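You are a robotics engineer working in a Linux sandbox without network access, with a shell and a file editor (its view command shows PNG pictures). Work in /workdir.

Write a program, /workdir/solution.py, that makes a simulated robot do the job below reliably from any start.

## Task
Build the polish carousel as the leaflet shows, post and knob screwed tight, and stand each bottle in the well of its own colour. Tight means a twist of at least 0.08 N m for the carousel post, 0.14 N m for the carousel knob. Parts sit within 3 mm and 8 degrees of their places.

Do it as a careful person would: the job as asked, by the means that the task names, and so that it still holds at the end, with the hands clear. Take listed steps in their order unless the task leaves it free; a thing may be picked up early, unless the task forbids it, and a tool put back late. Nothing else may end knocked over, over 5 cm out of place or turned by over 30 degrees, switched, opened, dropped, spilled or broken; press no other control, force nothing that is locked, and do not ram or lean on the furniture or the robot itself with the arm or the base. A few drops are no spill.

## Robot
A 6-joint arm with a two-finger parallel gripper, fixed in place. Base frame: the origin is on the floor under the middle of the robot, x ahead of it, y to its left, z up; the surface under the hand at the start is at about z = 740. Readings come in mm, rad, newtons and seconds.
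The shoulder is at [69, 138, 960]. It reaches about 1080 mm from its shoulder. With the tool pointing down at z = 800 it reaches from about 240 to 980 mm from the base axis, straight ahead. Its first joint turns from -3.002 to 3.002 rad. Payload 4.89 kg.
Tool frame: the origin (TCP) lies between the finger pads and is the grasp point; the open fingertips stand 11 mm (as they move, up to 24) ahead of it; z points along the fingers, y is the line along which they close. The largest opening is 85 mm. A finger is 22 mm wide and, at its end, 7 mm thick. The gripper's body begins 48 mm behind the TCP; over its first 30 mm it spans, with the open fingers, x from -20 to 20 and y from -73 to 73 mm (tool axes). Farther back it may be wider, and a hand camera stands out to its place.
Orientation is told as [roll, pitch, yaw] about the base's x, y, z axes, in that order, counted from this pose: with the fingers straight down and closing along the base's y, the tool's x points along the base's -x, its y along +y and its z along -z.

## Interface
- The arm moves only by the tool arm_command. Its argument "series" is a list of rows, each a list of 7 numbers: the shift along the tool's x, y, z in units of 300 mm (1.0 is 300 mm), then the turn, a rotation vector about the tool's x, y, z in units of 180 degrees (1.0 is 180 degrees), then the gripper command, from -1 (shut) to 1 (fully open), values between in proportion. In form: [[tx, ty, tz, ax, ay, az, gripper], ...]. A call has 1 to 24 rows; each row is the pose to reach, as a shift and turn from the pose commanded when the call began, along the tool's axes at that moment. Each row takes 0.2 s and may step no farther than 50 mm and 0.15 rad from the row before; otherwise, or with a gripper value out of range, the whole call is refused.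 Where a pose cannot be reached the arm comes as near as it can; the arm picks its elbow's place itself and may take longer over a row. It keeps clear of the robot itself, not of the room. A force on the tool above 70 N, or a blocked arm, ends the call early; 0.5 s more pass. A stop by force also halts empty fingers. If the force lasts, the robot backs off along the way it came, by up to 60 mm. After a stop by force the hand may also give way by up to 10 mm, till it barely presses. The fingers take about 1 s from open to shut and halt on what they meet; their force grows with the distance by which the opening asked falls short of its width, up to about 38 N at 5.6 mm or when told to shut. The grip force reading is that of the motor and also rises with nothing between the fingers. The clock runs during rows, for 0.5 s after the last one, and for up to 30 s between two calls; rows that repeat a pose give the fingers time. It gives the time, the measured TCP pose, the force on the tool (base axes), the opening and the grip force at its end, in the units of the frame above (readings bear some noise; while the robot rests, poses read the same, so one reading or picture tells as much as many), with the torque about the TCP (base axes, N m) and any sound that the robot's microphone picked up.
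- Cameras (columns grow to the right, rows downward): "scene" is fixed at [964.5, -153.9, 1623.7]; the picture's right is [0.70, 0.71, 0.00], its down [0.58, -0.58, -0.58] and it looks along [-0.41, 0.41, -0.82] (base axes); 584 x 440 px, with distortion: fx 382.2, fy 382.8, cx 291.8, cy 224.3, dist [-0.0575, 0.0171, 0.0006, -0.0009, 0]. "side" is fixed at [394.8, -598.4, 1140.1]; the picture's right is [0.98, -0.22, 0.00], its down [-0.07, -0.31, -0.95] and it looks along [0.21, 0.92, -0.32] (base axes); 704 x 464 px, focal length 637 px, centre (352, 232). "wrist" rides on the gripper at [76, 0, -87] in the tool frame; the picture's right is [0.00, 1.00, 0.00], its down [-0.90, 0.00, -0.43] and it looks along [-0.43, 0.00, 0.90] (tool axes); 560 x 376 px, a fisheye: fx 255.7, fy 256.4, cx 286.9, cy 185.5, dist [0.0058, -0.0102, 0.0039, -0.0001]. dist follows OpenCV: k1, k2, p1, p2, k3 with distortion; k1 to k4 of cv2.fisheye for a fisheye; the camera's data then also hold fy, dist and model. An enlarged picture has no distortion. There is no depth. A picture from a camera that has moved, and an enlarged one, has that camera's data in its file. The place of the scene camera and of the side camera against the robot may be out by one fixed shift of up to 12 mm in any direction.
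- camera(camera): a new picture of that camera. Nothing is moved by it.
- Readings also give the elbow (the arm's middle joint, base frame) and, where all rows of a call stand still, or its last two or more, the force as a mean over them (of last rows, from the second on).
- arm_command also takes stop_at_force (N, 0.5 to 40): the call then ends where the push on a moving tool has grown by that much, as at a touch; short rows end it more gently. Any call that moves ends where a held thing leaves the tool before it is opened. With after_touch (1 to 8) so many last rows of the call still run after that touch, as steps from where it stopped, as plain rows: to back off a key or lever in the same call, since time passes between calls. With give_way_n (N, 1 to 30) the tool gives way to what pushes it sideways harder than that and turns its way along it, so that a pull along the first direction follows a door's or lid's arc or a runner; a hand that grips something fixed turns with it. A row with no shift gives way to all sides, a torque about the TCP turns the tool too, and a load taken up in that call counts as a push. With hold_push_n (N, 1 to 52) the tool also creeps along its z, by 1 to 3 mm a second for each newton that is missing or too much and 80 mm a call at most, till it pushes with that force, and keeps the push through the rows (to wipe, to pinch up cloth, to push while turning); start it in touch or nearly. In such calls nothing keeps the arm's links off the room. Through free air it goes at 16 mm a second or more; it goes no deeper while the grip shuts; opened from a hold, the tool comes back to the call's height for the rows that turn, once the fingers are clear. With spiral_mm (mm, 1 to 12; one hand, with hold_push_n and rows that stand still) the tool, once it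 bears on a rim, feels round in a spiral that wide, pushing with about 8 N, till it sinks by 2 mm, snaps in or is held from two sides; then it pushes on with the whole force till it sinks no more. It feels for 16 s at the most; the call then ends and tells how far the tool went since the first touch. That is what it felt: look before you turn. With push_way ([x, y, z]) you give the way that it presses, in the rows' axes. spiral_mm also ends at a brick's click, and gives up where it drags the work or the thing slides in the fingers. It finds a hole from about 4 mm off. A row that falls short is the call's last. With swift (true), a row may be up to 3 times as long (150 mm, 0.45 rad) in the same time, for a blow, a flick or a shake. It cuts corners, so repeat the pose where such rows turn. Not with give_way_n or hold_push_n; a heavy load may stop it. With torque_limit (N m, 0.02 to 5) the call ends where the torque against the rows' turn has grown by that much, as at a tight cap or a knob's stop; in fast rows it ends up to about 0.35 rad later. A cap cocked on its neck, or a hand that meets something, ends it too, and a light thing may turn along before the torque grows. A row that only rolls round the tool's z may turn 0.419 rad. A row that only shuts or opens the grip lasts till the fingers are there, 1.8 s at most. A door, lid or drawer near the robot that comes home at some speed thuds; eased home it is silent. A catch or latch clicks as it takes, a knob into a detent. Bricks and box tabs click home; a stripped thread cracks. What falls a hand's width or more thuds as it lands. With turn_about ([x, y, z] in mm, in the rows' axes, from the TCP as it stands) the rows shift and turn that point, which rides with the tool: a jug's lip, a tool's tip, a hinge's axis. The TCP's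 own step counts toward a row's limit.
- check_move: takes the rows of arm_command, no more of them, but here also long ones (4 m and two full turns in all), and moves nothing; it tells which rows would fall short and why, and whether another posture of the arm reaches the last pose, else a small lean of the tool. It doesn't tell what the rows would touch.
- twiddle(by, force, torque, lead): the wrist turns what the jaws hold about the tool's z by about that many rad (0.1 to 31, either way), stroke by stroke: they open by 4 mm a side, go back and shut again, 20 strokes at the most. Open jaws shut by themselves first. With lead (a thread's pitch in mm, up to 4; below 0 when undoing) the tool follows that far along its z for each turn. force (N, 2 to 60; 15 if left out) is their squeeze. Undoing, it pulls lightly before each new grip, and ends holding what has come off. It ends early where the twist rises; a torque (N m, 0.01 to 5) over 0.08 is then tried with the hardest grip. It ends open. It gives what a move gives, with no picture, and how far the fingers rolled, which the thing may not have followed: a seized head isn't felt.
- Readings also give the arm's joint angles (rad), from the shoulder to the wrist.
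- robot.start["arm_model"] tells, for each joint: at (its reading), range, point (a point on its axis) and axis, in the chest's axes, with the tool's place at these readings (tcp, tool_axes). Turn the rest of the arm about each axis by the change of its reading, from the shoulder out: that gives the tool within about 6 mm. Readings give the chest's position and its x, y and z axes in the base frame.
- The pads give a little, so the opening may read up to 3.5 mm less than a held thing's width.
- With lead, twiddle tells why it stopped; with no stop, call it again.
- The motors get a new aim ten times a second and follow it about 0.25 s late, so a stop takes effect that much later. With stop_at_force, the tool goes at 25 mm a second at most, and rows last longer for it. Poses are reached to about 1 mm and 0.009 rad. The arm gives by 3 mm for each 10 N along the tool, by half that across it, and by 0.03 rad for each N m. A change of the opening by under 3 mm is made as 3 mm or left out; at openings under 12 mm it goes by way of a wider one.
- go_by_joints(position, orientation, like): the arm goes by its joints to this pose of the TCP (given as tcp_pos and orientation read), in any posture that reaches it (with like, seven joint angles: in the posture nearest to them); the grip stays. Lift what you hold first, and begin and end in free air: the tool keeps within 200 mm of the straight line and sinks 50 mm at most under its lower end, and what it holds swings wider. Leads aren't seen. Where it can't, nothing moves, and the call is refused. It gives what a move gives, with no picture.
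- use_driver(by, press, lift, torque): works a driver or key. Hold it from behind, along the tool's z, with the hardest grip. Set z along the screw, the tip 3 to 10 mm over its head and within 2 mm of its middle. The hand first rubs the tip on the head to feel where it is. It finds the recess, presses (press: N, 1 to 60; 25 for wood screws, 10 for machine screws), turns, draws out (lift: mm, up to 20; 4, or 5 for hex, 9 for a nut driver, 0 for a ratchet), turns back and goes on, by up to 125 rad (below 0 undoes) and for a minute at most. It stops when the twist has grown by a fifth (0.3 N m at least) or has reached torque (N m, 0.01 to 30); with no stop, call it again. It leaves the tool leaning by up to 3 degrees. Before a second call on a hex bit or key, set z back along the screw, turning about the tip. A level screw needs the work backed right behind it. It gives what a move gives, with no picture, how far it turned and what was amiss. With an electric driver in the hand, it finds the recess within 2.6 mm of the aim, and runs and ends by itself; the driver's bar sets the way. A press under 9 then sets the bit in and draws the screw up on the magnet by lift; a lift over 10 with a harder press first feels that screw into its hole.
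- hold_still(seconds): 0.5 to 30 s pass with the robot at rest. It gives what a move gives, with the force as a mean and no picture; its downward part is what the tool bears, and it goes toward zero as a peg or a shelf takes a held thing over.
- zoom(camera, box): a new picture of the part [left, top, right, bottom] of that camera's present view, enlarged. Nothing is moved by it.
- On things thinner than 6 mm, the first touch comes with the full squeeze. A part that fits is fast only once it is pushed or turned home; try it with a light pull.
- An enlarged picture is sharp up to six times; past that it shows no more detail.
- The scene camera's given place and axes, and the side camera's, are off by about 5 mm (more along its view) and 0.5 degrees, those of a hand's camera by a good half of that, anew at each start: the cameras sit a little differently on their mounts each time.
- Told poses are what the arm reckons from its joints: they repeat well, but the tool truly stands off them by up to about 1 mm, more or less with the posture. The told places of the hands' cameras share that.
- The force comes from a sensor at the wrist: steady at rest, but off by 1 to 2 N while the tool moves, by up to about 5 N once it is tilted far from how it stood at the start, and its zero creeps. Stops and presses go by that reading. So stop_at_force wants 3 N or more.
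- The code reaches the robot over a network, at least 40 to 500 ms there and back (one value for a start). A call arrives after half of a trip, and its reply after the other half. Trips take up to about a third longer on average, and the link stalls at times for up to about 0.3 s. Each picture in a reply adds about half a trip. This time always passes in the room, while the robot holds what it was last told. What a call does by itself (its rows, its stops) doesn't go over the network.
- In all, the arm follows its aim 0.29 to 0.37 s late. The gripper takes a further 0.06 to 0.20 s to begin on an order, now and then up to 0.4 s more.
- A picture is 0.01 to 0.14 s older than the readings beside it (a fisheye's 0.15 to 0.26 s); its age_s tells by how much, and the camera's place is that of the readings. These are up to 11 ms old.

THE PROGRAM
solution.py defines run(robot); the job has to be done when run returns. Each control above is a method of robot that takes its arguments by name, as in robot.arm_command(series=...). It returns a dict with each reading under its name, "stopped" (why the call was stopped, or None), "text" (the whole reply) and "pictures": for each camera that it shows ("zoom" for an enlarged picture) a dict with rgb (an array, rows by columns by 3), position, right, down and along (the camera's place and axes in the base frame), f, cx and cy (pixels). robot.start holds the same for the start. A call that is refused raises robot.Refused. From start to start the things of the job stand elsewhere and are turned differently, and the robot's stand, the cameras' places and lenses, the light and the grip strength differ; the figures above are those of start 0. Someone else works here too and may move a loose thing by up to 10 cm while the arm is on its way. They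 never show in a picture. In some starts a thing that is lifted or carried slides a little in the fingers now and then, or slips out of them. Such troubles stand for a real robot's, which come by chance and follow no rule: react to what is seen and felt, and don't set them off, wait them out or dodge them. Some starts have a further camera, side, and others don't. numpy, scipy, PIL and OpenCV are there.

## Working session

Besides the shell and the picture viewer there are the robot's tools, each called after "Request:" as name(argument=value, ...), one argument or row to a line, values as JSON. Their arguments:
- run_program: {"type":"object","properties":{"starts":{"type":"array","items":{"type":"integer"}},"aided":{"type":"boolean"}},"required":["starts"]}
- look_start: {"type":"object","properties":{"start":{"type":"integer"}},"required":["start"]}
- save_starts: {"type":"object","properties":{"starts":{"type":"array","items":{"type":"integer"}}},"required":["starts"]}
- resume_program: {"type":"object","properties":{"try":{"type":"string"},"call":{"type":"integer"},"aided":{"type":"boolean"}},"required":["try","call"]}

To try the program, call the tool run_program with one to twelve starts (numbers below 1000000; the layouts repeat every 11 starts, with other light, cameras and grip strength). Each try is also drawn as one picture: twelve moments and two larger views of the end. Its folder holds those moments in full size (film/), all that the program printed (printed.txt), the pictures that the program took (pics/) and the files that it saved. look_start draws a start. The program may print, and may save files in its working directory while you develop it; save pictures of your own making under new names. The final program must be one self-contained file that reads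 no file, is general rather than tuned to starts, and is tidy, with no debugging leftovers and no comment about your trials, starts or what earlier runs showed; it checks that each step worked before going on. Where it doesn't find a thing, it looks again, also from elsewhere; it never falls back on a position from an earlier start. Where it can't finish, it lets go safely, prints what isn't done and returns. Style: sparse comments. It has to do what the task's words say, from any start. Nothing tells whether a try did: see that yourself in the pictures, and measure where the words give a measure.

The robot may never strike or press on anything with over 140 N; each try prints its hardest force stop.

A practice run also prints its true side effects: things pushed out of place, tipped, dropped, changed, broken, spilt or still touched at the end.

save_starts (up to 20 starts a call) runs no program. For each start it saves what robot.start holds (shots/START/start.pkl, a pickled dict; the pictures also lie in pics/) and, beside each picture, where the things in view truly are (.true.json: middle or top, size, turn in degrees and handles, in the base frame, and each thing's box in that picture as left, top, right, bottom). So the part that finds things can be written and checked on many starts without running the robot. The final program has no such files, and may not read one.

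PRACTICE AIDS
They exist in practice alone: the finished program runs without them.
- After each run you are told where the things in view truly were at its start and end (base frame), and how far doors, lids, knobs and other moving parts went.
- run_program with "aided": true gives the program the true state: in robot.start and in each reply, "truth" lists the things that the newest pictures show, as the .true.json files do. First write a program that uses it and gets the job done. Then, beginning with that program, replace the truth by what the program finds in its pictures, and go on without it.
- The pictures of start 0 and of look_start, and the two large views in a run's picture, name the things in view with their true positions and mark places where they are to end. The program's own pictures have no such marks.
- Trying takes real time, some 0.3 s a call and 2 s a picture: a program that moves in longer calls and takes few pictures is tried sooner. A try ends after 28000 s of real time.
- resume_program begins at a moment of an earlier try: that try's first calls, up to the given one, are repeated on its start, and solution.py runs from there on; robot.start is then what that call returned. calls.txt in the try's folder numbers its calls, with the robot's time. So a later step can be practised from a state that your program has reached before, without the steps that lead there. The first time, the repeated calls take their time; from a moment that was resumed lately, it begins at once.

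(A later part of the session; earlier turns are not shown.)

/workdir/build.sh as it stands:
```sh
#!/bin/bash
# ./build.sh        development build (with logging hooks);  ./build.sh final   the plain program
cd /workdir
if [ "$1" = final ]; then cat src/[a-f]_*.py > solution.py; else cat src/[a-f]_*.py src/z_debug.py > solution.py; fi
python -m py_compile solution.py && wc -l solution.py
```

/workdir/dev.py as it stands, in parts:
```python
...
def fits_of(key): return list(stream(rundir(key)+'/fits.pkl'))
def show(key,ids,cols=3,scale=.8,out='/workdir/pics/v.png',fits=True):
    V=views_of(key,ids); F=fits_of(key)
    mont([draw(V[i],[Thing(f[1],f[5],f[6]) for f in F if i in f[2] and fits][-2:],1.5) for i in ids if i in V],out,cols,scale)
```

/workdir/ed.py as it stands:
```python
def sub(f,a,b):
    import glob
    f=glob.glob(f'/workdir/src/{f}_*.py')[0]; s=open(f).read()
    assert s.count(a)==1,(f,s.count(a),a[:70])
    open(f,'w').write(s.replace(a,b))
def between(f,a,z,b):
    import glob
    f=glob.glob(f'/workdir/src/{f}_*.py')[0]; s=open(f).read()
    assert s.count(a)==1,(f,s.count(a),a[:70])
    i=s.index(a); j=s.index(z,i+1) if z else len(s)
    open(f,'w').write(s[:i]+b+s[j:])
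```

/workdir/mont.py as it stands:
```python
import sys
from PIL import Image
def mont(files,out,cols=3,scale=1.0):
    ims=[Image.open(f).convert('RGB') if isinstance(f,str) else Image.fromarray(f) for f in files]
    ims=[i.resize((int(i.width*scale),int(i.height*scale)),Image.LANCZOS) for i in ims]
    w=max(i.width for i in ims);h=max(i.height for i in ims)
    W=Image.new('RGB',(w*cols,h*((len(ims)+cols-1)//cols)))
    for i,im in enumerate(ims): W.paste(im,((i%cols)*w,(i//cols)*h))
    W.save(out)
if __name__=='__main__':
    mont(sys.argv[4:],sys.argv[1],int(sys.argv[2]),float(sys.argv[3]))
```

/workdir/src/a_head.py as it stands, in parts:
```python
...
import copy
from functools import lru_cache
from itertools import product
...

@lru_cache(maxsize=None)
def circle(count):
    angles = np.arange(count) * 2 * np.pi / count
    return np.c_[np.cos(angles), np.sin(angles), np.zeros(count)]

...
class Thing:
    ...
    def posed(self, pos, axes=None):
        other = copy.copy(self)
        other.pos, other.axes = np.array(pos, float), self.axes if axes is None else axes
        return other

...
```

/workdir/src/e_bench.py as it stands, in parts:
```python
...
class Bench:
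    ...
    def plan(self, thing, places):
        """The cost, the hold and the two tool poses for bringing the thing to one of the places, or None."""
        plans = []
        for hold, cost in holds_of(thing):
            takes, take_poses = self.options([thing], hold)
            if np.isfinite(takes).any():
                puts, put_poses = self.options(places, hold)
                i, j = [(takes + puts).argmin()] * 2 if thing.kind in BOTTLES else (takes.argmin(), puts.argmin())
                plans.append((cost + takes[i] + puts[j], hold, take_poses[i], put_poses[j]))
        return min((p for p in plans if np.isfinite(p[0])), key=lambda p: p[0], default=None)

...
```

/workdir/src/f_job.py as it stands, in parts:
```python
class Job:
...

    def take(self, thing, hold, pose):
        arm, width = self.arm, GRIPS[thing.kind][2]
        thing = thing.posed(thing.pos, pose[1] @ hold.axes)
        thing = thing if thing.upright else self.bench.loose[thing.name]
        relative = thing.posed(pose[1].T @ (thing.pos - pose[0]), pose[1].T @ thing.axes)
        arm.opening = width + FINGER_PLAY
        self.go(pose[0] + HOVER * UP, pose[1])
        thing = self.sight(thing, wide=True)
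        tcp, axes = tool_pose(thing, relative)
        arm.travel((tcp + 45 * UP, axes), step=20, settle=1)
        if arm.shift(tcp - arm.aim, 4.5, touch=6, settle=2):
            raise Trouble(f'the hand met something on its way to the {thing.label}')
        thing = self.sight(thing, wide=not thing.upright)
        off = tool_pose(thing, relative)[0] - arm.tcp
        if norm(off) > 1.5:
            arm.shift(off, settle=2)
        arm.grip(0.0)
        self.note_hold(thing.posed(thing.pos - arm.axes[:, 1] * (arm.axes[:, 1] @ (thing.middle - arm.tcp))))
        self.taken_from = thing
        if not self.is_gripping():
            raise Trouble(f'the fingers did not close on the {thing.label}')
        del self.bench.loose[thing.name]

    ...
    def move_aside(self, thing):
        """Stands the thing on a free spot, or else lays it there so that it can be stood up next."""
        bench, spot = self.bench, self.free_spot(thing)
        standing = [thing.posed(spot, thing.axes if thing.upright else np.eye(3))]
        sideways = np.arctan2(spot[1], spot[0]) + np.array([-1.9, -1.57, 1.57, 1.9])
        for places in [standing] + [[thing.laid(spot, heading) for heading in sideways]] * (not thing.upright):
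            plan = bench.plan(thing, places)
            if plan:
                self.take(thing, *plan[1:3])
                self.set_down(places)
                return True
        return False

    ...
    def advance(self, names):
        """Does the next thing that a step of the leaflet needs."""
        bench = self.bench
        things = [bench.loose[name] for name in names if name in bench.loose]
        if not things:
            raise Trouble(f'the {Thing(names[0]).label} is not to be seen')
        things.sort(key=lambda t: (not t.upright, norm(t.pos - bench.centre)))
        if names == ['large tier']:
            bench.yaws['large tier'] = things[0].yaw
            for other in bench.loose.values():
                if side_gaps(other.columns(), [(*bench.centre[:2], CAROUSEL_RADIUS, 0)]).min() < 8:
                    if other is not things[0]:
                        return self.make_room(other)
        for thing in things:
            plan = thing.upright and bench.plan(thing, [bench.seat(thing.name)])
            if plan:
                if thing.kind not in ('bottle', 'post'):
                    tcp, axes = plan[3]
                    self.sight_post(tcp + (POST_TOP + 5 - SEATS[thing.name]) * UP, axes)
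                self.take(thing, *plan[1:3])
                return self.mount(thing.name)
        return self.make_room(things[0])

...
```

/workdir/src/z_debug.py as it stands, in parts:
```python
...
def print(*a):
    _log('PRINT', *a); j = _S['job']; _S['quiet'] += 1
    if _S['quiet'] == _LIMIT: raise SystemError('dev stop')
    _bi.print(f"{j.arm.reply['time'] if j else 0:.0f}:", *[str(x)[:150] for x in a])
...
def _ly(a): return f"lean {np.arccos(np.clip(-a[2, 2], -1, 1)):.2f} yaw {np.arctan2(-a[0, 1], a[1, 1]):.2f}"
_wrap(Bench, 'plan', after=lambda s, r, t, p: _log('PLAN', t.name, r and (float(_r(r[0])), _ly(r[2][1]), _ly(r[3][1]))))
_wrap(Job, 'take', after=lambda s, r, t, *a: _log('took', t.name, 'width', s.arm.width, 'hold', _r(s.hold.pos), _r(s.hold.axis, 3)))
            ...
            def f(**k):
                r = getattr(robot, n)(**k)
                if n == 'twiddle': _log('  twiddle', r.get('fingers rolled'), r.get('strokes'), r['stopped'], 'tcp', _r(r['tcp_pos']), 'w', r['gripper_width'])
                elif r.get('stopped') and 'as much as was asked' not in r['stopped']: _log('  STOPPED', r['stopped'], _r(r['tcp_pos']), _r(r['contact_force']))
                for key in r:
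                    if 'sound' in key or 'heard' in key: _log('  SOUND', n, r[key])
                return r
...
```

Request:
run_program(
  starts=[3,22,24],
)

```text
start 3: the program ran to its end; ended at 783 s after 282 calls; force stops 0; side effects: carousel large is still touched; picture: runs/016_start3/film.png
truly, at the start (base frame, mm): red lacquer middle [534.0, 492.0, 780.0], turned -132.0 degrees; orange lacquer middle [621.0, 504.0, 780.0], turned 156.0 degrees; yellow lacquer middle [532.0, 773.0, 774.0], turned 110.0 degrees; green lacquer middle [467.0, 665.0, 780.0], turned -82.0 degrees; teal lacquer middle [442.0, 794.0, 774.0], turned -24.0 degrees; blue lacquer middle [639.0, 756.0, 774.0], turned -145.0 degrees; purple lacquer middle [453.0, 543.0, 780.0], turned -16.0 degrees; pink lacquer middle [390.0, 623.0, 780.0], turned 18.0 degrees; large tier middle [562.0, 78.0, 761.0], turned -90.0 degrees; white lacquer middle [350.0, 778.0, 774.0], turned 134.0 degrees; beige lacquer middle [457.0, 413.0, 780.0], turned 131.0 degrees; brown lacquer middle [547.0, 543.0, 780.0], turned -91.0 degrees; grey lacquer middle [562.0, 683.0, 780.0], turned -39.0 degrees; black lacquer middle [612.0, 445.0, 780.0], turned -40.0 degrees; small tier middle [367.0, 52.0, 761.0], turned -109.0 degrees; pink sleeve middle [452.0, 270.0, 772.0], turned -77.0 degrees
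truly, at the end (base frame, mm): red lacquer middle [534.0, 492.0, 780.0], turned -132.0 degrees; orange lacquer middle [621.0, 504.0, 780.0], turned 156.0 degrees; yellow lacquer middle [532.0, 773.0, 774.0], turned 110.0 degrees; green lacquer middle [467.0, 665.0, 780.0], turned -82.0 degrees; teal lacquer middle [442.0, 794.0, 774.0], turned -24.0 degrees; blue lacquer middle [639.0, 756.0, 774.0], turned -145.0 degrees; purple lacquer middle [453.0, 543.0, 780.0], turned -16.0 degrees; pink lacquer middle [390.0, 623.0, 780.0], turned 18.0 degrees; large tier middle [523.0, 131.0, 761.0], turned -89.0 degrees; white lacquer middle [350.0, 778.0, 774.0], turned 134.0 degrees; beige lacquer middle [457.0, 413.0, 780.0], turned 131.0 degrees; brown lacquer middle [547.0, 543.0, 780.0], turned -91.0 degrees; grey lacquer middle [562.0, 683.0, 780.0], turned -39.0 degrees; black lacquer middle [380.0, 312.0, 780.0], turned -40.0 degrees; small tier middle [367.0, 52.0, 761.0], turned -109.0 degrees; pink sleeve middle [452.0, 270.0, 772.0], turned -77.0 degrees
338: the large tier cannot be put down as it is held
454: the large tier cannot be put down as it is held
566: the large tier cannot be put down as it is held
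681: the large tier is not where it was
DEV STOP

start 22: the program ran to its end; ended at 644 s after 225 calls; force stops 0; side effects: none; picture: runs/016_start22/film.png
truly, at the start (base frame, mm): red lacquer middle [527.0, 160.0, 780.0], turned -127.0 degrees; orange lacquer middle [768.0, 116.0, 780.0], turned -93.0 degrees; yellow lacquer middle [499.0, 692.0, 774.0], turned -91.0 degrees; green lacquer middle [550.0, 652.0, 755.0], turned 150.0 degrees; teal lacquer middle [597.0, 695.0, 774.0], turned 25.0 degrees; blue lacquer middle [737.0, 678.0, 754.0], turned 1.0 degrees; purple lacquer middle [496.0, 432.0, 780.0], turned 66.0 degrees; pink lacquer middle [481.0, 530.0, 780.0], turned 136.0 degrees; large tier middle [662.0, -22.0, 761.0], turned -90.0 degrees; white lacquer middle [677.0, 604.0, 780.0], turned -97.0 degrees; beige lacquer middle [536.0, 254.0, 780.0], turned 100.0 degrees; brown lacquer middle [647.0, 443.0, 780.0], turned -91.0 degrees; grey lacquer middle [712.0, 511.0, 780.0], turned -11.0 degrees; black lacquer middle [668.0, 396.0, 780.0], turned -7.0 degrees; small tier middle [476.0, 29.0, 761.0], turned 96.0 degrees; pink sleeve middle [496.0, 322.0, 772.0], turned 77.0 degrees
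truly, at the end (base frame, mm): red lacquer middle [527.0, 160.0, 780.0], turned -127.0 degrees; orange lacquer middle [768.0, 116.0, 780.0], turned -93.0 degrees; yellow lacquer middle [499.0, 692.0, 774.0], turned -91.0 degrees; green lacquer middle [550.0, 652.0, 755.0], turned 150.0 degrees; teal lacquer middle [597.0, 695.0, 774.0], turned 25.0 degrees; blue lacquer middle [737.0, 678.0, 754.0], turned 1.0 degrees; purple lacquer middle [496.0, 432.0, 780.0], turned 66.0 degrees; pink lacquer middle [481.0, 530.0, 780.0], turned 136.0 degrees; large tier middle [662.0, -22.0, 761.0], turned -90.0 degrees; white lacquer middle [677.0, 604.0, 780.0], turned -98.0 degrees; beige lacquer middle [536.0, 254.0, 780.0], turned 100.0 degrees; brown lacquer middle [647.0, 443.0, 780.0], turned -91.0 degrees; grey lacquer middle [712.0, 511.0, 780.0], turned -11.0 degrees; black lacquer middle [668.0, 396.0, 780.0], turned -7.0 degrees; small tier middle [476.0, 29.0, 761.0], turned 96.0 degrees; pink sleeve middle [496.0, 322.0, 772.0], turned 77.0 degrees
280: the large tier is not where it was
371: the large tier is not where it was
463: the large tier is not where it was
554: the large tier is not where it was
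DEV STOP

start 24: the program ran to its end; ended at 587 s after 210 calls; force stops 0; side effects: none; picture: runs/016_start24/film.png
truly, at the start (base frame, mm): red lacquer middle [547.0, 377.0, 780.0], turned -115.0 degrees; orange lacquer middle [687.0, 580.0, 774.0], turned -160.0 degrees; yellow lacquer middle [443.0, 654.0, 774.0], turned 14.0 degrees; green lacquer middle [522.0, 683.0, 774.0], turned -152.0 degrees; teal lacquer middle [598.0, 646.0, 774.0], turned -76.0 degrees; blue lacquer middle [387.0, 646.0, 774.0], turned -121.0 degrees; purple lacquer middle [335.0, 369.0, 780.0], turned 68.0 degrees; pink lacquer middle [553.0, 517.0, 780.0], turned -50.0 degrees; large tier middle [562.0, -22.0, 761.0], turned -90.0 degrees; white lacquer middle [600.0, 572.0, 780.0], turned 3.0 degrees; beige lacquer middle [438.0, 346.0, 780.0], turned -122.0 degrees; brown lacquer middle [377.0, 441.0, 780.0], turned -70.0 degrees; grey lacquer middle [392.0, 529.0, 780.0], turned 174.0 degrees; black lacquer middle [601.0, 382.0, 780.0], turned -157.0 degrees; small tier middle [363.0, -67.0, 761.0], turned 167.0 degrees; pink sleeve middle [456.0, 161.0, 772.0], turned 167.0 degrees
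truly, at the end (base frame, mm): red lacquer middle [547.0, 377.0, 780.0], turned -115.0 degrees; orange lacquer middle [687.0, 580.0, 774.0], turned -160.0 degrees; yellow lacquer middle [443.0, 654.0, 774.0], turned 14.0 degrees; green lacquer middle [522.0, 683.0, 774.0], turned -152.0 degrees; teal lacquer middle [598.0, 646.0, 774.0], turned -76.0 degrees; blue lacquer middle [387.0, 646.0, 774.0], turned -121.0 degrees; purple lacquer middle [335.0, 369.0, 780.0], turned 68.0 degrees; pink lacquer middle [553.0, 517.0, 780.0], turned -50.0 degrees; large tier middle [562.0, -22.0, 761.0], turned -90.0 degrees; white lacquer middle [600.0, 572.0, 780.0], turned 3.0 degrees; beige lacquer middle [438.0, 346.0, 780.0], turned -122.0 degrees; brown lacquer middle [377.0, 441.0, 780.0], turned -70.0 degrees; grey lacquer middle [392.0, 529.0, 780.0], turned 174.0 degrees; black lacquer middle [601.0, 382.0, 780.0], turned -157.0 degrees; small tier middle [363.0, -67.0, 761.0], turned 167.0 degrees; pink sleeve middle [456.0, 161.0, 772.0], turned 167.0 degrees
243: the large tier is not where it was
327: the large tier is not where it was
414: the large tier is not where it was
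502: the large tier is not where it was
DEV STOP
```

```bash
cd /workdir; grep -A12 "PLAN large" runs/016_start3/log.txt | cut -c1-170 | sed -n '1,13p;43,60p'; grep -A4 "PLAN large" runs/016_start24/log.txt | cut -c1-170 | head -5; python -c "
from dev import *
F=fits_of(24); a=[f[2][0] for f in F if f[0]=='sight' and f[1]=='large tier'][:2]; b=[f[2] for f in F if f[0]=='sight_post'][0]
show(24,[b[0]]+a,3,.9,'pics/a.png')
F=fits_of(3); a=[f[2][0] for f in F if f[0] in('sight','sight_held') and f[1]=='large tier'][:3]
show(3,a,3,.9,'pics/b.png'); mont(['pics/a.png','pics/b.png'],'pics/v.png',1,1)"
```

```text
[   314 r  339] PLAN large tier (101.7, 'lean 0.70 yaw 0.00', 'lean 0.70 yaw 0.00')
[   324 r  346]   fit sight_post post v [36, 37] 0.47 pos [566.  340.1 767.1] moved [0.6 0.3 0. ]
[   329 r  348]   fit sight large tier v [38] 0.88 pos [562.5  78.  745. ] moved [-0.3 -0.  -0. ] yaw -0.2
[   335 r  352]   fit sight large tier v [39] 0.74 pos [562.5  77.8 744.8] moved [ 0.  -0.1 -0.3] yaw -0.2
[   338 r  354] took large tier width 28.1 hold [15.  -0.  29.6] [-0.644 -0.    -0.765]
[   338 r  354] PRINT the large tier cannot be put down as it is held
[   342 r  359]   held v 40 0.77 slid [ 0.1 -0.1  0. ] tipped [-0.003 -0.001 -0.001] w 28.1 Fz -2.3
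[   346 r  362]   hover off [-0.1  0.4 19.6] [-0.001 -0.001 -0.   ]
[   350 r  366]   lowered -0.2 xy [-0.1  0.3] F [-0.2 -0.6 -0.5] stopped in row 8: the force on
[   400 r  396]   fit follow_carousel base v [51, 52] 0.88 pos [566.4 339.8 744.9] moved [ 0.4 -0.2 -0.2]
[   400 r  396]   fit is_seated post v [51, 52] 0.67 pos [566.  339.3 766.8] moved [-0.3 -0.5 -0.3] axis [0.002 0.003]
[   400 r  437] STOCK v 41 placed ['base', 'post'] centre [566.4 339.8 745.1] pink [391. 623. 780.] 0.77; green [468. 665. 780.] 0.75; red [535. 492. 780.] 0.76; orange [
[   400 r  438] PLAN large tier (101.7, 'lean 0.70 yaw -0.00', 'lean 0.70 yaw -0.00')
[   731 r  712]   fit is_seated post v [101, 102] 0.72 pos [566.2 339.3 767. ] moved [-0.2 -0.7 -0.1] axis [-0.003  0.004]
[   731 r  740] STOCK v 91 placed ['base', 'post'] centre [566.4 339.9 745.1] white [351. 778. 774.] 0.75; orange [622. 504. 780.] 0.79; pink [391. 623. 780.] 0.76; beige
[   731 r  740] PLAN large tier (101.6, 'lean 0.70 yaw 0.01', 'lean 0.70 yaw 0.01')
[   770 r  759]   fit sight_post post v [103, 104] 0.44 pos [566.  340.  767.1] moved [-0.4  0.1 -0. ]
[   775 r  763]   fit sight large tier v [105] 0.89 pos [523.3 130.8 745.3] moved [-0.3  0.1  0.2] yaw 0.3
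[   781 r  767]   fit sight large tier v [106] 0.78 pos [523.3 130.3 745.1] moved [-0.1 -0.5 -0.2] yaw 0.3
[   783 r  769] took large tier width 28.1 hold [14.7  0.  29.7] [-0.644 -0.003 -0.765]
[   783 r  769] PRINT the large tier cannot be put down as it is held
[   783 r  769] end 106 pictures
[   230 r  267] PLAN large tier (101.7, 'lean 0.70 yaw -0.18', 'lean 0.70 yaw -0.18')
[   239 r  273]   fit sight_post post v [27, 28] 0.43 pos [566.2 239.9 766. ] moved [ 1.6  0.1 -0.2]
[   243 r  277]   fit sight large tier v [29] 0.22 pos [562.7 -22.4 744.3] moved [ 0.7 -0.2 -0.1] yaw -9.9
[   243 r  277] PRINT the large tier is not where it was
[   286 r  306]   fit follow_carousel base v [40, 41] 0.88 pos [565.3 239.8 743.8] moved [-0.8  0.  -0.5]
```

View /workdir/pics/v.png

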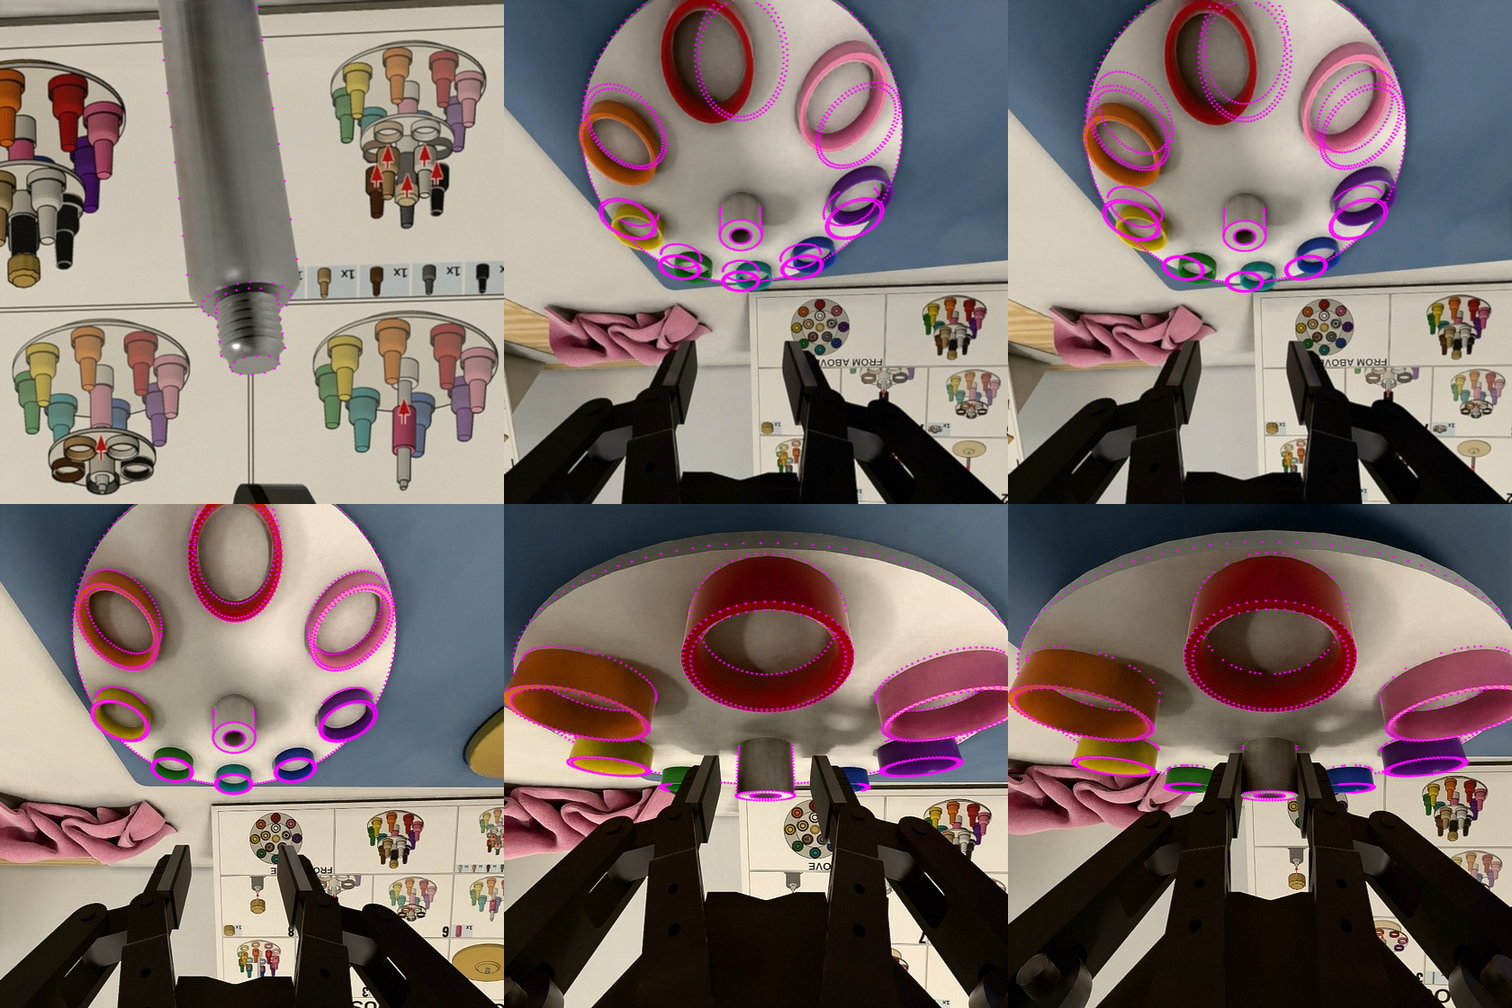

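```bash
cd /workdir && python - <<'EOF'
from ed import *
sub('f','''        thing = thing.posed(thing.pos, pose[1] @ hold.axes)
        thing = thing if thing.upright else self.bench.loose[thing.name]
''','')
sub('f',"def take(self, thing, hold, pose):","def take(self, thing, pose):")
sub('f',"""                self.take(thing, *plan[1:3])
                self.set_down""","""                self.take(thing, plan.take)
                self.set_down""")
sub('f',"self.take(thing, *plan[1:3])","self.take(thing, plan.take)")
sub('f',"tcp, axes = plan[3]","tcp, axes = plan.put")
sub('e',"plans.append((cost + takes[i] + puts[j], hold, take_poses[i], put_poses[j]))","plans.append(Plan(cost + takes[i] + puts[j], take_poses[i], put_poses[j]))")
sub('e',"np.isfinite(p[0])), key=lambda p: p[0]","np.isfinite(p.cost)), key=lambda p: p.cost")
sub('e','"""The cost, the hold and the two tool poses for bringing the thing to one of the places, or None."""','"""The best pair of tool poses for bringing the thing to one of the places, or None."""')
sub('e',"\n\n@lru_cache(maxsize=None)\ndef hand_points","\n\nPlan = namedtuple('Plan', 'cost take put')\n\n\n@lru_cache(maxsize=None)\ndef hand_points")
sub('a',"from functools","from collections import namedtuple\nfrom functools")
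sub('z',"_ly(r[2][1]), _ly(r[3][1])","_ly(r.take[1]), _ly(r.put[1])")
EOF
./build.sh
```

```text
1388 solution.py
```

Request:
run_program(
  starts=[3,22,24],
)

```text
start 3: the program ran to its end; ended at 929 s after 385 calls; force stops 0; side effects: none; picture: runs/017_start3/film.png
truly, at the start (base frame, mm): red lacquer middle [534.0, 492.0, 780.0], turned -132.0 degrees; orange lacquer middle [621.0, 504.0, 780.0], turned 156.0 degrees; yellow lacquer middle [532.0, 773.0, 774.0], turned 110.0 degrees; green lacquer middle [467.0, 665.0, 780.0], turned -82.0 degrees; teal lacquer middle [442.0, 794.0, 774.0], turned -24.0 degrees; blue lacquer middle [639.0, 756.0, 774.0], turned -145.0 degrees; purple lacquer middle [453.0, 543.0, 780.0], turned -16.0 degrees; pink lacquer middle [390.0, 623.0, 780.0], turned 18.0 degrees; large tier middle [562.0, 78.0, 761.0], turned -90.0 degrees; white lacquer middle [350.0, 778.0, 774.0], turned 134.0 degrees; beige lacquer middle [457.0, 413.0, 780.0], turned 131.0 degrees; brown lacquer middle [547.0, 543.0, 780.0], turned -91.0 degrees; grey lacquer middle [562.0, 683.0, 780.0], turned -39.0 degrees; black lacquer middle [612.0, 445.0, 780.0], turned -40.0 degrees; small tier middle [367.0, 52.0, 761.0], turned -109.0 degrees; pink sleeve middle [452.0, 270.0, 772.0], turned -77.0 degrees
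truly, at the end (base frame, mm): red lacquer middle [487.0, 340.0, 807.0], turned -133.0 degrees; orange lacquer middle [509.0, 285.0, 807.0], turned -155.0 degrees; yellow lacquer middle [565.0, 262.0, 807.0], turned 80.0 degrees; green lacquer middle [620.0, 284.0, 807.0], turned -124.0 degrees; teal lacquer middle [643.0, 339.0, 807.0], turned -53.0 degrees; blue lacquer middle [580.0, 377.0, 790.0], turned -126.0 degrees; purple lacquer middle [565.0, 417.0, 807.0], turned -16.0 degrees; pink lacquer middle [511.0, 395.0, 807.0], turned -23.0 degrees; large tier middle [565.0, 340.0, 783.0], turned -90.0 degrees; white lacquer middle [350.0, 778.0, 774.0], turned 134.0 degrees; beige lacquer middle [457.0, 413.0, 780.0], turned 131.0 degrees; brown lacquer middle [547.0, 543.0, 780.0], turned -91.0 degrees; grey lacquer middle [562.0, 683.0, 780.0], turned -39.0 degrees; black lacquer middle [406.0, 200.0, 780.0], turned -37.0 degrees; small tier middle [367.0, 52.0, 761.0], turned -109.0 degrees; pink sleeve middle [452.0, 270.0, 772.0], turned -77.0 degrees
607: the blue bottle is not to be seen at its place
744: the blue bottle is not to be seen
796: the blue bottle is not to be seen
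860: the blue bottle is not to be seen
DEV STOP

start 22: the program ran to its end; ended at 1513 s after 629 calls; force stops 0; side effects: none; picture: runs/017_start22/film.png
truly, at the start (base frame, mm): red lacquer middle [527.0, 160.0, 780.0], turned -127.0 degrees; orange lacquer middle [768.0, 116.0, 780.0], turned -93.0 degrees; yellow lacquer middle [499.0, 692.0, 774.0], turned -91.0 degrees; green lacquer middle [550.0, 652.0, 755.0], turned 150.0 degrees; teal lacquer middle [597.0, 695.0, 774.0], turned 25.0 degrees; blue lacquer middle [737.0, 678.0, 754.0], turned 1.0 degrees; purple lacquer middle [496.0, 432.0, 780.0], turned 66.0 degrees; pink lacquer middle [481.0, 530.0, 780.0], turned 136.0 degrees; large tier middle [662.0, -22.0, 761.0], turned -90.0 degrees; white lacquer middle [677.0, 604.0, 780.0], turned -97.0 degrees; beige lacquer middle [536.0, 254.0, 780.0], turned 100.0 degrees; brown lacquer middle [647.0, 443.0, 780.0], turned -91.0 degrees; grey lacquer middle [712.0, 511.0, 780.0], turned -11.0 degrees; black lacquer middle [668.0, 396.0, 780.0], turned -7.0 degrees; small tier middle [476.0, 29.0, 761.0], turned 96.0 degrees; pink sleeve middle [496.0, 322.0, 772.0], turned 77.0 degrees
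truly, at the end (base frame, mm): red lacquer middle [588.0, 246.0, 807.0], turned -167.0 degrees; orange lacquer middle [606.0, 189.0, 807.0], turned -93.0 degrees; yellow lacquer middle [659.0, 162.0, 807.0], turned 179.0 degrees; green lacquer middle [716.0, 180.0, 807.0], turned -171.0 degrees; teal lacquer middle [744.0, 234.0, 807.0], turned 15.0 degrees; blue lacquer middle [725.0, 291.0, 807.0], turned -2.0 degrees; purple lacquer middle [672.0, 318.0, 807.0], turned 66.0 degrees; pink lacquer middle [615.0, 300.0, 807.0], turned 94.0 degrees; large tier middle [666.0, 240.0, 783.0], turned -95.0 degrees; white lacquer middle [625.0, 243.0, 889.0], turned -137.0 degrees; beige lacquer middle [650.0, 204.0, 889.0], turned 160.0 degrees; brown lacquer middle [695.0, 214.0, 889.0], turned -161.0 degrees; grey lacquer middle [700.0, 261.0, 889.0], turned -53.0 degrees; black lacquer middle [657.0, 279.0, 889.0], turned 140.0 degrees; small tier middle [665.0, 240.0, 865.0], turned -95.0 degrees; pink sleeve middle [665.0, 240.0, 824.0], turned 54.0 degrees
1066: the knob is not to be seen on its thread
1177: stopped in row 5: the held thing left the tool; the commanded pose is now the measured one
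1385: stopped in row 4: the held thing left the tool; the commanded pose is now the measured one
1505: the carousel is built and all bottles stand in their wells

start 24: the program ran to its end; ended at 977 s after 444 calls; force stops 0; side effects: none; picture: runs/017_start24/film.png
truly, at the start (base frame, mm): red lacquer middle [547.0, 377.0, 780.0], turned -115.0 degrees; orange lacquer middle [687.0, 580.0, 774.0], turned -160.0 degrees; yellow lacquer middle [443.0, 654.0, 774.0], turned 14.0 degrees; green lacquer middle [522.0, 683.0, 774.0], turned -152.0 degrees; teal lacquer middle [598.0, 646.0, 774.0], turned -76.0 degrees; blue lacquer middle [387.0, 646.0, 774.0], turned -121.0 degrees; purple lacquer middle [335.0, 369.0, 780.0], turned 68.0 degrees; pink lacquer middle [553.0, 517.0, 780.0], turned -50.0 degrees; large tier middle [562.0, -22.0, 761.0], turned -90.0 degrees; white lacquer middle [600.0, 572.0, 780.0], turned 3.0 degrees; beige lacquer middle [438.0, 346.0, 780.0], turned -122.0 degrees; brown lacquer middle [377.0, 441.0, 780.0], turned -70.0 degrees; grey lacquer middle [392.0, 529.0, 780.0], turned 174.0 degrees; black lacquer middle [601.0, 382.0, 780.0], turned -157.0 degrees; small tier middle [363.0, -67.0, 761.0], turned 167.0 degrees; pink sleeve middle [456.0, 161.0, 772.0], turned 167.0 degrees
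truly, at the end (base frame, mm): red lacquer middle [487.0, 240.0, 807.0], turned -124.0 degrees; orange lacquer middle [511.0, 185.0, 807.0], turned -81.0 degrees; yellow lacquer middle [565.0, 162.0, 807.0], turned -77.0 degrees; green lacquer middle [620.0, 185.0, 807.0], turned 169.0 degrees; teal lacquer middle [644.0, 240.0, 807.0], turned -86.0 degrees; blue lacquer middle [621.0, 294.0, 807.0], turned -160.0 degrees; purple lacquer middle [566.0, 318.0, 807.0], turned 68.0 degrees; pink lacquer middle [511.0, 295.0, 807.0], turned -82.0 degrees; large tier middle [565.0, 240.0, 783.0], turned -90.0 degrees; white lacquer middle [525.0, 241.0, 889.0], turned -37.0 degrees; beige lacquer middle [553.0, 202.0, 889.0], turned -83.0 degrees; brown lacquer middle [598.0, 217.0, 889.0], turned -131.0 degrees; grey lacquer middle [598.0, 263.0, 889.0], turned 165.0 degrees; black lacquer middle [554.0, 278.0, 889.0], turned -67.0 degrees; small tier middle [565.0, 240.0, 865.0], turned -91.0 degrees; pink sleeve middle [565.0, 240.0, 824.0], turned 137.0 degrees
727: the knob is not to be seen on its thread
771: the knob is not to be seen
969: the carousel is built and all bottles stand in their wells
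```

```bash
cd /workdir; grep -B14 -m1 "PRINT the blue" runs/017_start3/log.txt | cut -c1-150; echo; grep -B10 -A4 -m1 "PRINT the knob" runs/017_start24/log.txt | cut -c1-150; echo; grep -A9 "took large" runs/017_start22/log.txt | cut -c1-150;  grep "sight_platform large" runs/017_start22/log.txt | cut -c1-8,50-150 | head -3; grep -h "held v" runs/017*/log.txt | awk '{print}' | cut -c17-120 | awk '{s=$0; gsub(/[\[\]]/," ",s); split(s,a," "); if (a[8]>1.2||a[8]<-1.2||a[11]>0.025||a[11]<-0.025||a[4]<0.55) print}'; python -c "
from dev import *
F=fits_of(3); a=[f[2][0] for f in F if f[1]=='blue'][1:5]; a=a[:2]+[a[-1]]; print(a)
show(3,a,3,.9,'pics/a.png')
F=fits_of(24); a=[f[2][0] for f in F if f[1]=='knob' and f[0]=='screw'][0]
show(24,[a-2,a-1,a],3,.9,'pics/b.png'); mont(['pics/a.png','pics/b.png'],'pics/v.png',1,1)"
```

```text
[   565 r  606]   held v 71 0.72 slid [ 0.3 -0.1 -1.6] tipped [ 0.    -0.009  0.   ] w 17.2 Fz 0.9
[   565 r  608]   fit sight_platform large tier v [72] 0.88 pos [566.1 339.7 766.8] moved [-0.1  0.3 -0.4] yaw 179.8
[   568 r  610]   hover off [ 0.   0.5 20. ] [-0.009  0.002 -0.   ]
[   573 r  614]   lowered 2.5 xy [0.5 0.7] F [ 0.2 -0.1  2.2] stopped in row 16: the force o
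[   575 r  618]   held v 73 0.72 slid [ 0.1 -0.  -0.4] tipped [ 0.    -0.003  0.   ] w 17.2 Fz 0.2
[   580 r  623]   hover off [-0.5 -0.3 20. ] [-0.004 -0.003 -0.   ]
[   586 r  629]   lowered 2.9 xy [-0.2 -0.2] F [0.4 0.3 2. ] stopped in row 15: the force o
[   588 r  633]   held v 74 0.8 slid [-1.6 -0.1  3.8] tipped [0.    0.085 0.   ] w 17.2 Fz 0.3
[   590 r  634]   hover off [ 1.7 -0.2 20.2] [ 0.007  0.002 -0.   ]
[   594 r  639]   lowered 8.9 xy [ 2.  -0.6] F [-0.1  0.3  2.3] stopped in row 10: the force o
[   596 r  643]   held v 75 0.76 slid [-1.3  0.1  5.8] tipped [-0.001  0.128 -0.   ] w 17.2 Fz 0.3
[   598 r  645]   hover off [ 0.6  1.4 20.1] [-0.     0.001 -0.   ]
[   603 r  652]   lowered 1.4 xy [0.8 1.4] F [0.2 0.  1.5] stopped in row 16: the force o
[   607 r  657]   fit is_seated blue v [76] -0.04 pos [621.  394.9 771.3] moved [-0.3  0.3  0.2] axis [ 0.008 -0.005]
[   607 r  657] PRINT the blue bottle is not to be seen at its place

[   651 r  742]   fit sight_post post v [96, 97] 0.72 pos [565.3 240.4 766.5] moved [ 0.1  0.  -0.6]
[   655 r  746]   fit sight knob v [98] 0.72 pos [424.9 219.5 745.2] moved [-0.2 -1.   0. ]
[   660 r  750]   fit sight knob v [99] 0.71 pos [424.6 220.  745.1] moved [-0.3  0.5 -0.1]
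[   662 r  752] took knob width 29.2 hold [ 0.1 -0.  27.2] [ 0.     0.003 -1.   ]
[   665 r  757]   held v 100 0.57 slid [-0.   0.  -0.6] tipped [ 0.002 -0.035 -0.   ] w 29.2 Fz -1.1
[   665 r  758]   fit sight_platform large tier v [101] 0.88 pos [565.3 240.4 766.9] moved [ 0.   0.  -0.2] yaw 179.9
[   668 r  762]   hover off [-0.4  0.1 16.7] [-0.004 -0.001 -0.   ]
[   672 r  765]   lowered 8.4 xy [-0.4 -0.1] F [-1.1  0.  -0.1] stopped in row 7: the force on
[   672 r  842]   twiddle 13.003 6 None tcp [566.5 239.9 959. ] w 43.9
[   727 r  844]   fit screw knob v [102] 0.52 pos [564.1 240.2 930.9] moved [-0.7  0.   0. ]
[   727 r  844] PRINT the knob is not to be seen on its thread
[   771 r  884]   fit follow_carousel large tier v [113, 114] 0.78 pos [565.2 240.3 767.4] moved [-0.1 -0.1  0.3] yaw 179.9
[   771 r  885]   fit follow_carousel small tier v [113, 114] 0.79 pos [565.  240.5 848.7] moved [-0.2  0.1 -0.4] yaw 179.5
[   771 r  885]   fit is_seated large tier v [113, 114] 0.78 pos [565.1 240.3 767.4] moved [ 0.1 -0.2  0.3] yaw 179.8
[   771 r  885]   fit is_seated red v [113, 114] 0.67 pos [487.2 240.6 770.8] moved [ 0.1  0.  -0.3] axis [-0.004 -0.   ]

[   290 r  338] took large tier width 26.9 hold [14.6  0.  29.6] [-0.646  0.    -0.764]
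[   294 r  346]   held v 35 0.45 slid [ 0.8 -0.2  0.9] tipped [ 0.001 -0.005  0.014] w 26.3 Fz -0.4
[   294 r  348]   fit sight_platform base v [36] 0.77 pos [665.5 239.9 744.5] moved [-0.2  0.1  0.2]
[   298 r  350]   hover off [  0.   -0.1 175. ] [-0.003  0.001 -0.   ]
[   314 r  373]   lowered -1.0 xy [-0.1  0.1] F [-2.   0.3  2. ] stopped in row 10: the force o
[   318 r  377]   fit is_seated large tier v [37] 0.51 pos [665.2 239.8 766.7] moved [-0.5 -0.   0.4] axis [-0.007  0.004] yaw 179.5
[   318 r  379] PLAN orange (20.2, 'lean 0.00 yaw -0.00', 'lean 0.00 yaw 0.17')
[   325 r  383]   fit sight orange v [38] 0.7 pos [767.3 116.  744.5] moved [ 0.7 -0.4 -0. ]
[   330 r  387]   fit sight orange v [39] 0.75 pos [767.2 116.4 744.2] moved [-0.1  0.3 -0.3]
[   332 r  389] took orange width 17.1 hold [ 0.7 -0.1 64.1] [-0.003  0.002 -1.   ]
[   336  [41] 0.86 pos [665.1 239.8 765.8] moved [-0.7  0.  -0.5] yaw 176.2
[   366  [46] 0.85 pos [665.  240.3 765.6] moved [-0.   0.4 -0.7] yaw 176.4
[   396  [51] 0.83 pos [665.7 240.7 766.8] moved [0.7 0.4 0.5] yaw 175.8
  held v 35 0.45 slid [ 0.8 -0.2  0.9] tipped [ 0.001 -0.005  0.014] w 26.3 Fz -0.4
  held v 50 0.54 slid [-0.   0.1 -0.7] tipped [-0.    -0.003 -0.   ] w 17.1 Fz 0.7
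  held v 60 0.55 slid [0.1 0.2 2. ] tipped [-0.003 -0.003  0.   ] w 16.5 Fz 0.5
  held v 71 0.77 slid [-0.6  0.1  4.4] tipped [ 0.    0.04 -0.  ] w 16.5 Fz 0.8
  held v 75 0.78 slid [1.3 0.  1.1] tipped [-0.    -0.04   0.001] w 16.5 Fz 0.2
  held v 84 0.68 slid [0.  0.1 1.5] tipped [-0.    -0.004 -0.001] w 16.8 Fz 0.1
  held v 88 0.71 slid [1.4 0.3 1.2] tipped [-0.002 -0.04   0.003] w 16.8 Fz -0.2
  held v 138 0.39 slid [-0.2  0.1 -0.5] tipped [ 0.001 -0.005 -0.   ] w 17.1 Fz 1.3
  held v 157 0.56 slid [ 0.9 -0.1 -3. ] tipped [0.001 0.003 0.   ] w 17.1 Fz 1.6
  held v 160 0.61 slid [ 0.3  0.  -0.8] tipped [-0.    -0.041 -0.   ] w 17.1 Fz 1.1
  held v 161 0.72 slid [-0.5  0.   0.2] tipped [0.    0.037 0.   ] w 17.1 Fz 1.2
  held v 100 0.57 slid [-0.   0.  -0.6] tipped [ 0.002 -0.035 -0.   ] w 29.2 Fz -1.1
  held v 35 0.64 slid [ 0.  -0.  -2.2] tipped [ 0.001 -0.007  0.   ] w 29.7 Fz 0.0
  held v 67 0.65 slid [-0.  -0.1  3.3] tipped [ 0.002 -0.005  0.   ] w 16.5 Fz -0.6
  held v 71 0.72 slid [ 0.3 -0.1 -1.6] tipped [ 0.    -0.009  0.   ] w 17.2 Fz 0.9
  held v 74 0.8 slid [-1.6 -0.1  3.8] tipped [0.    0.085 0.   ] w 17.2 Fz 0.3
  held v 75 0.76 slid [-1.3  0.1  5.8] tipped [-0.001  0.128 -0.   ] w 17.2 Fz 0.3
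[70, 71, 74]
```

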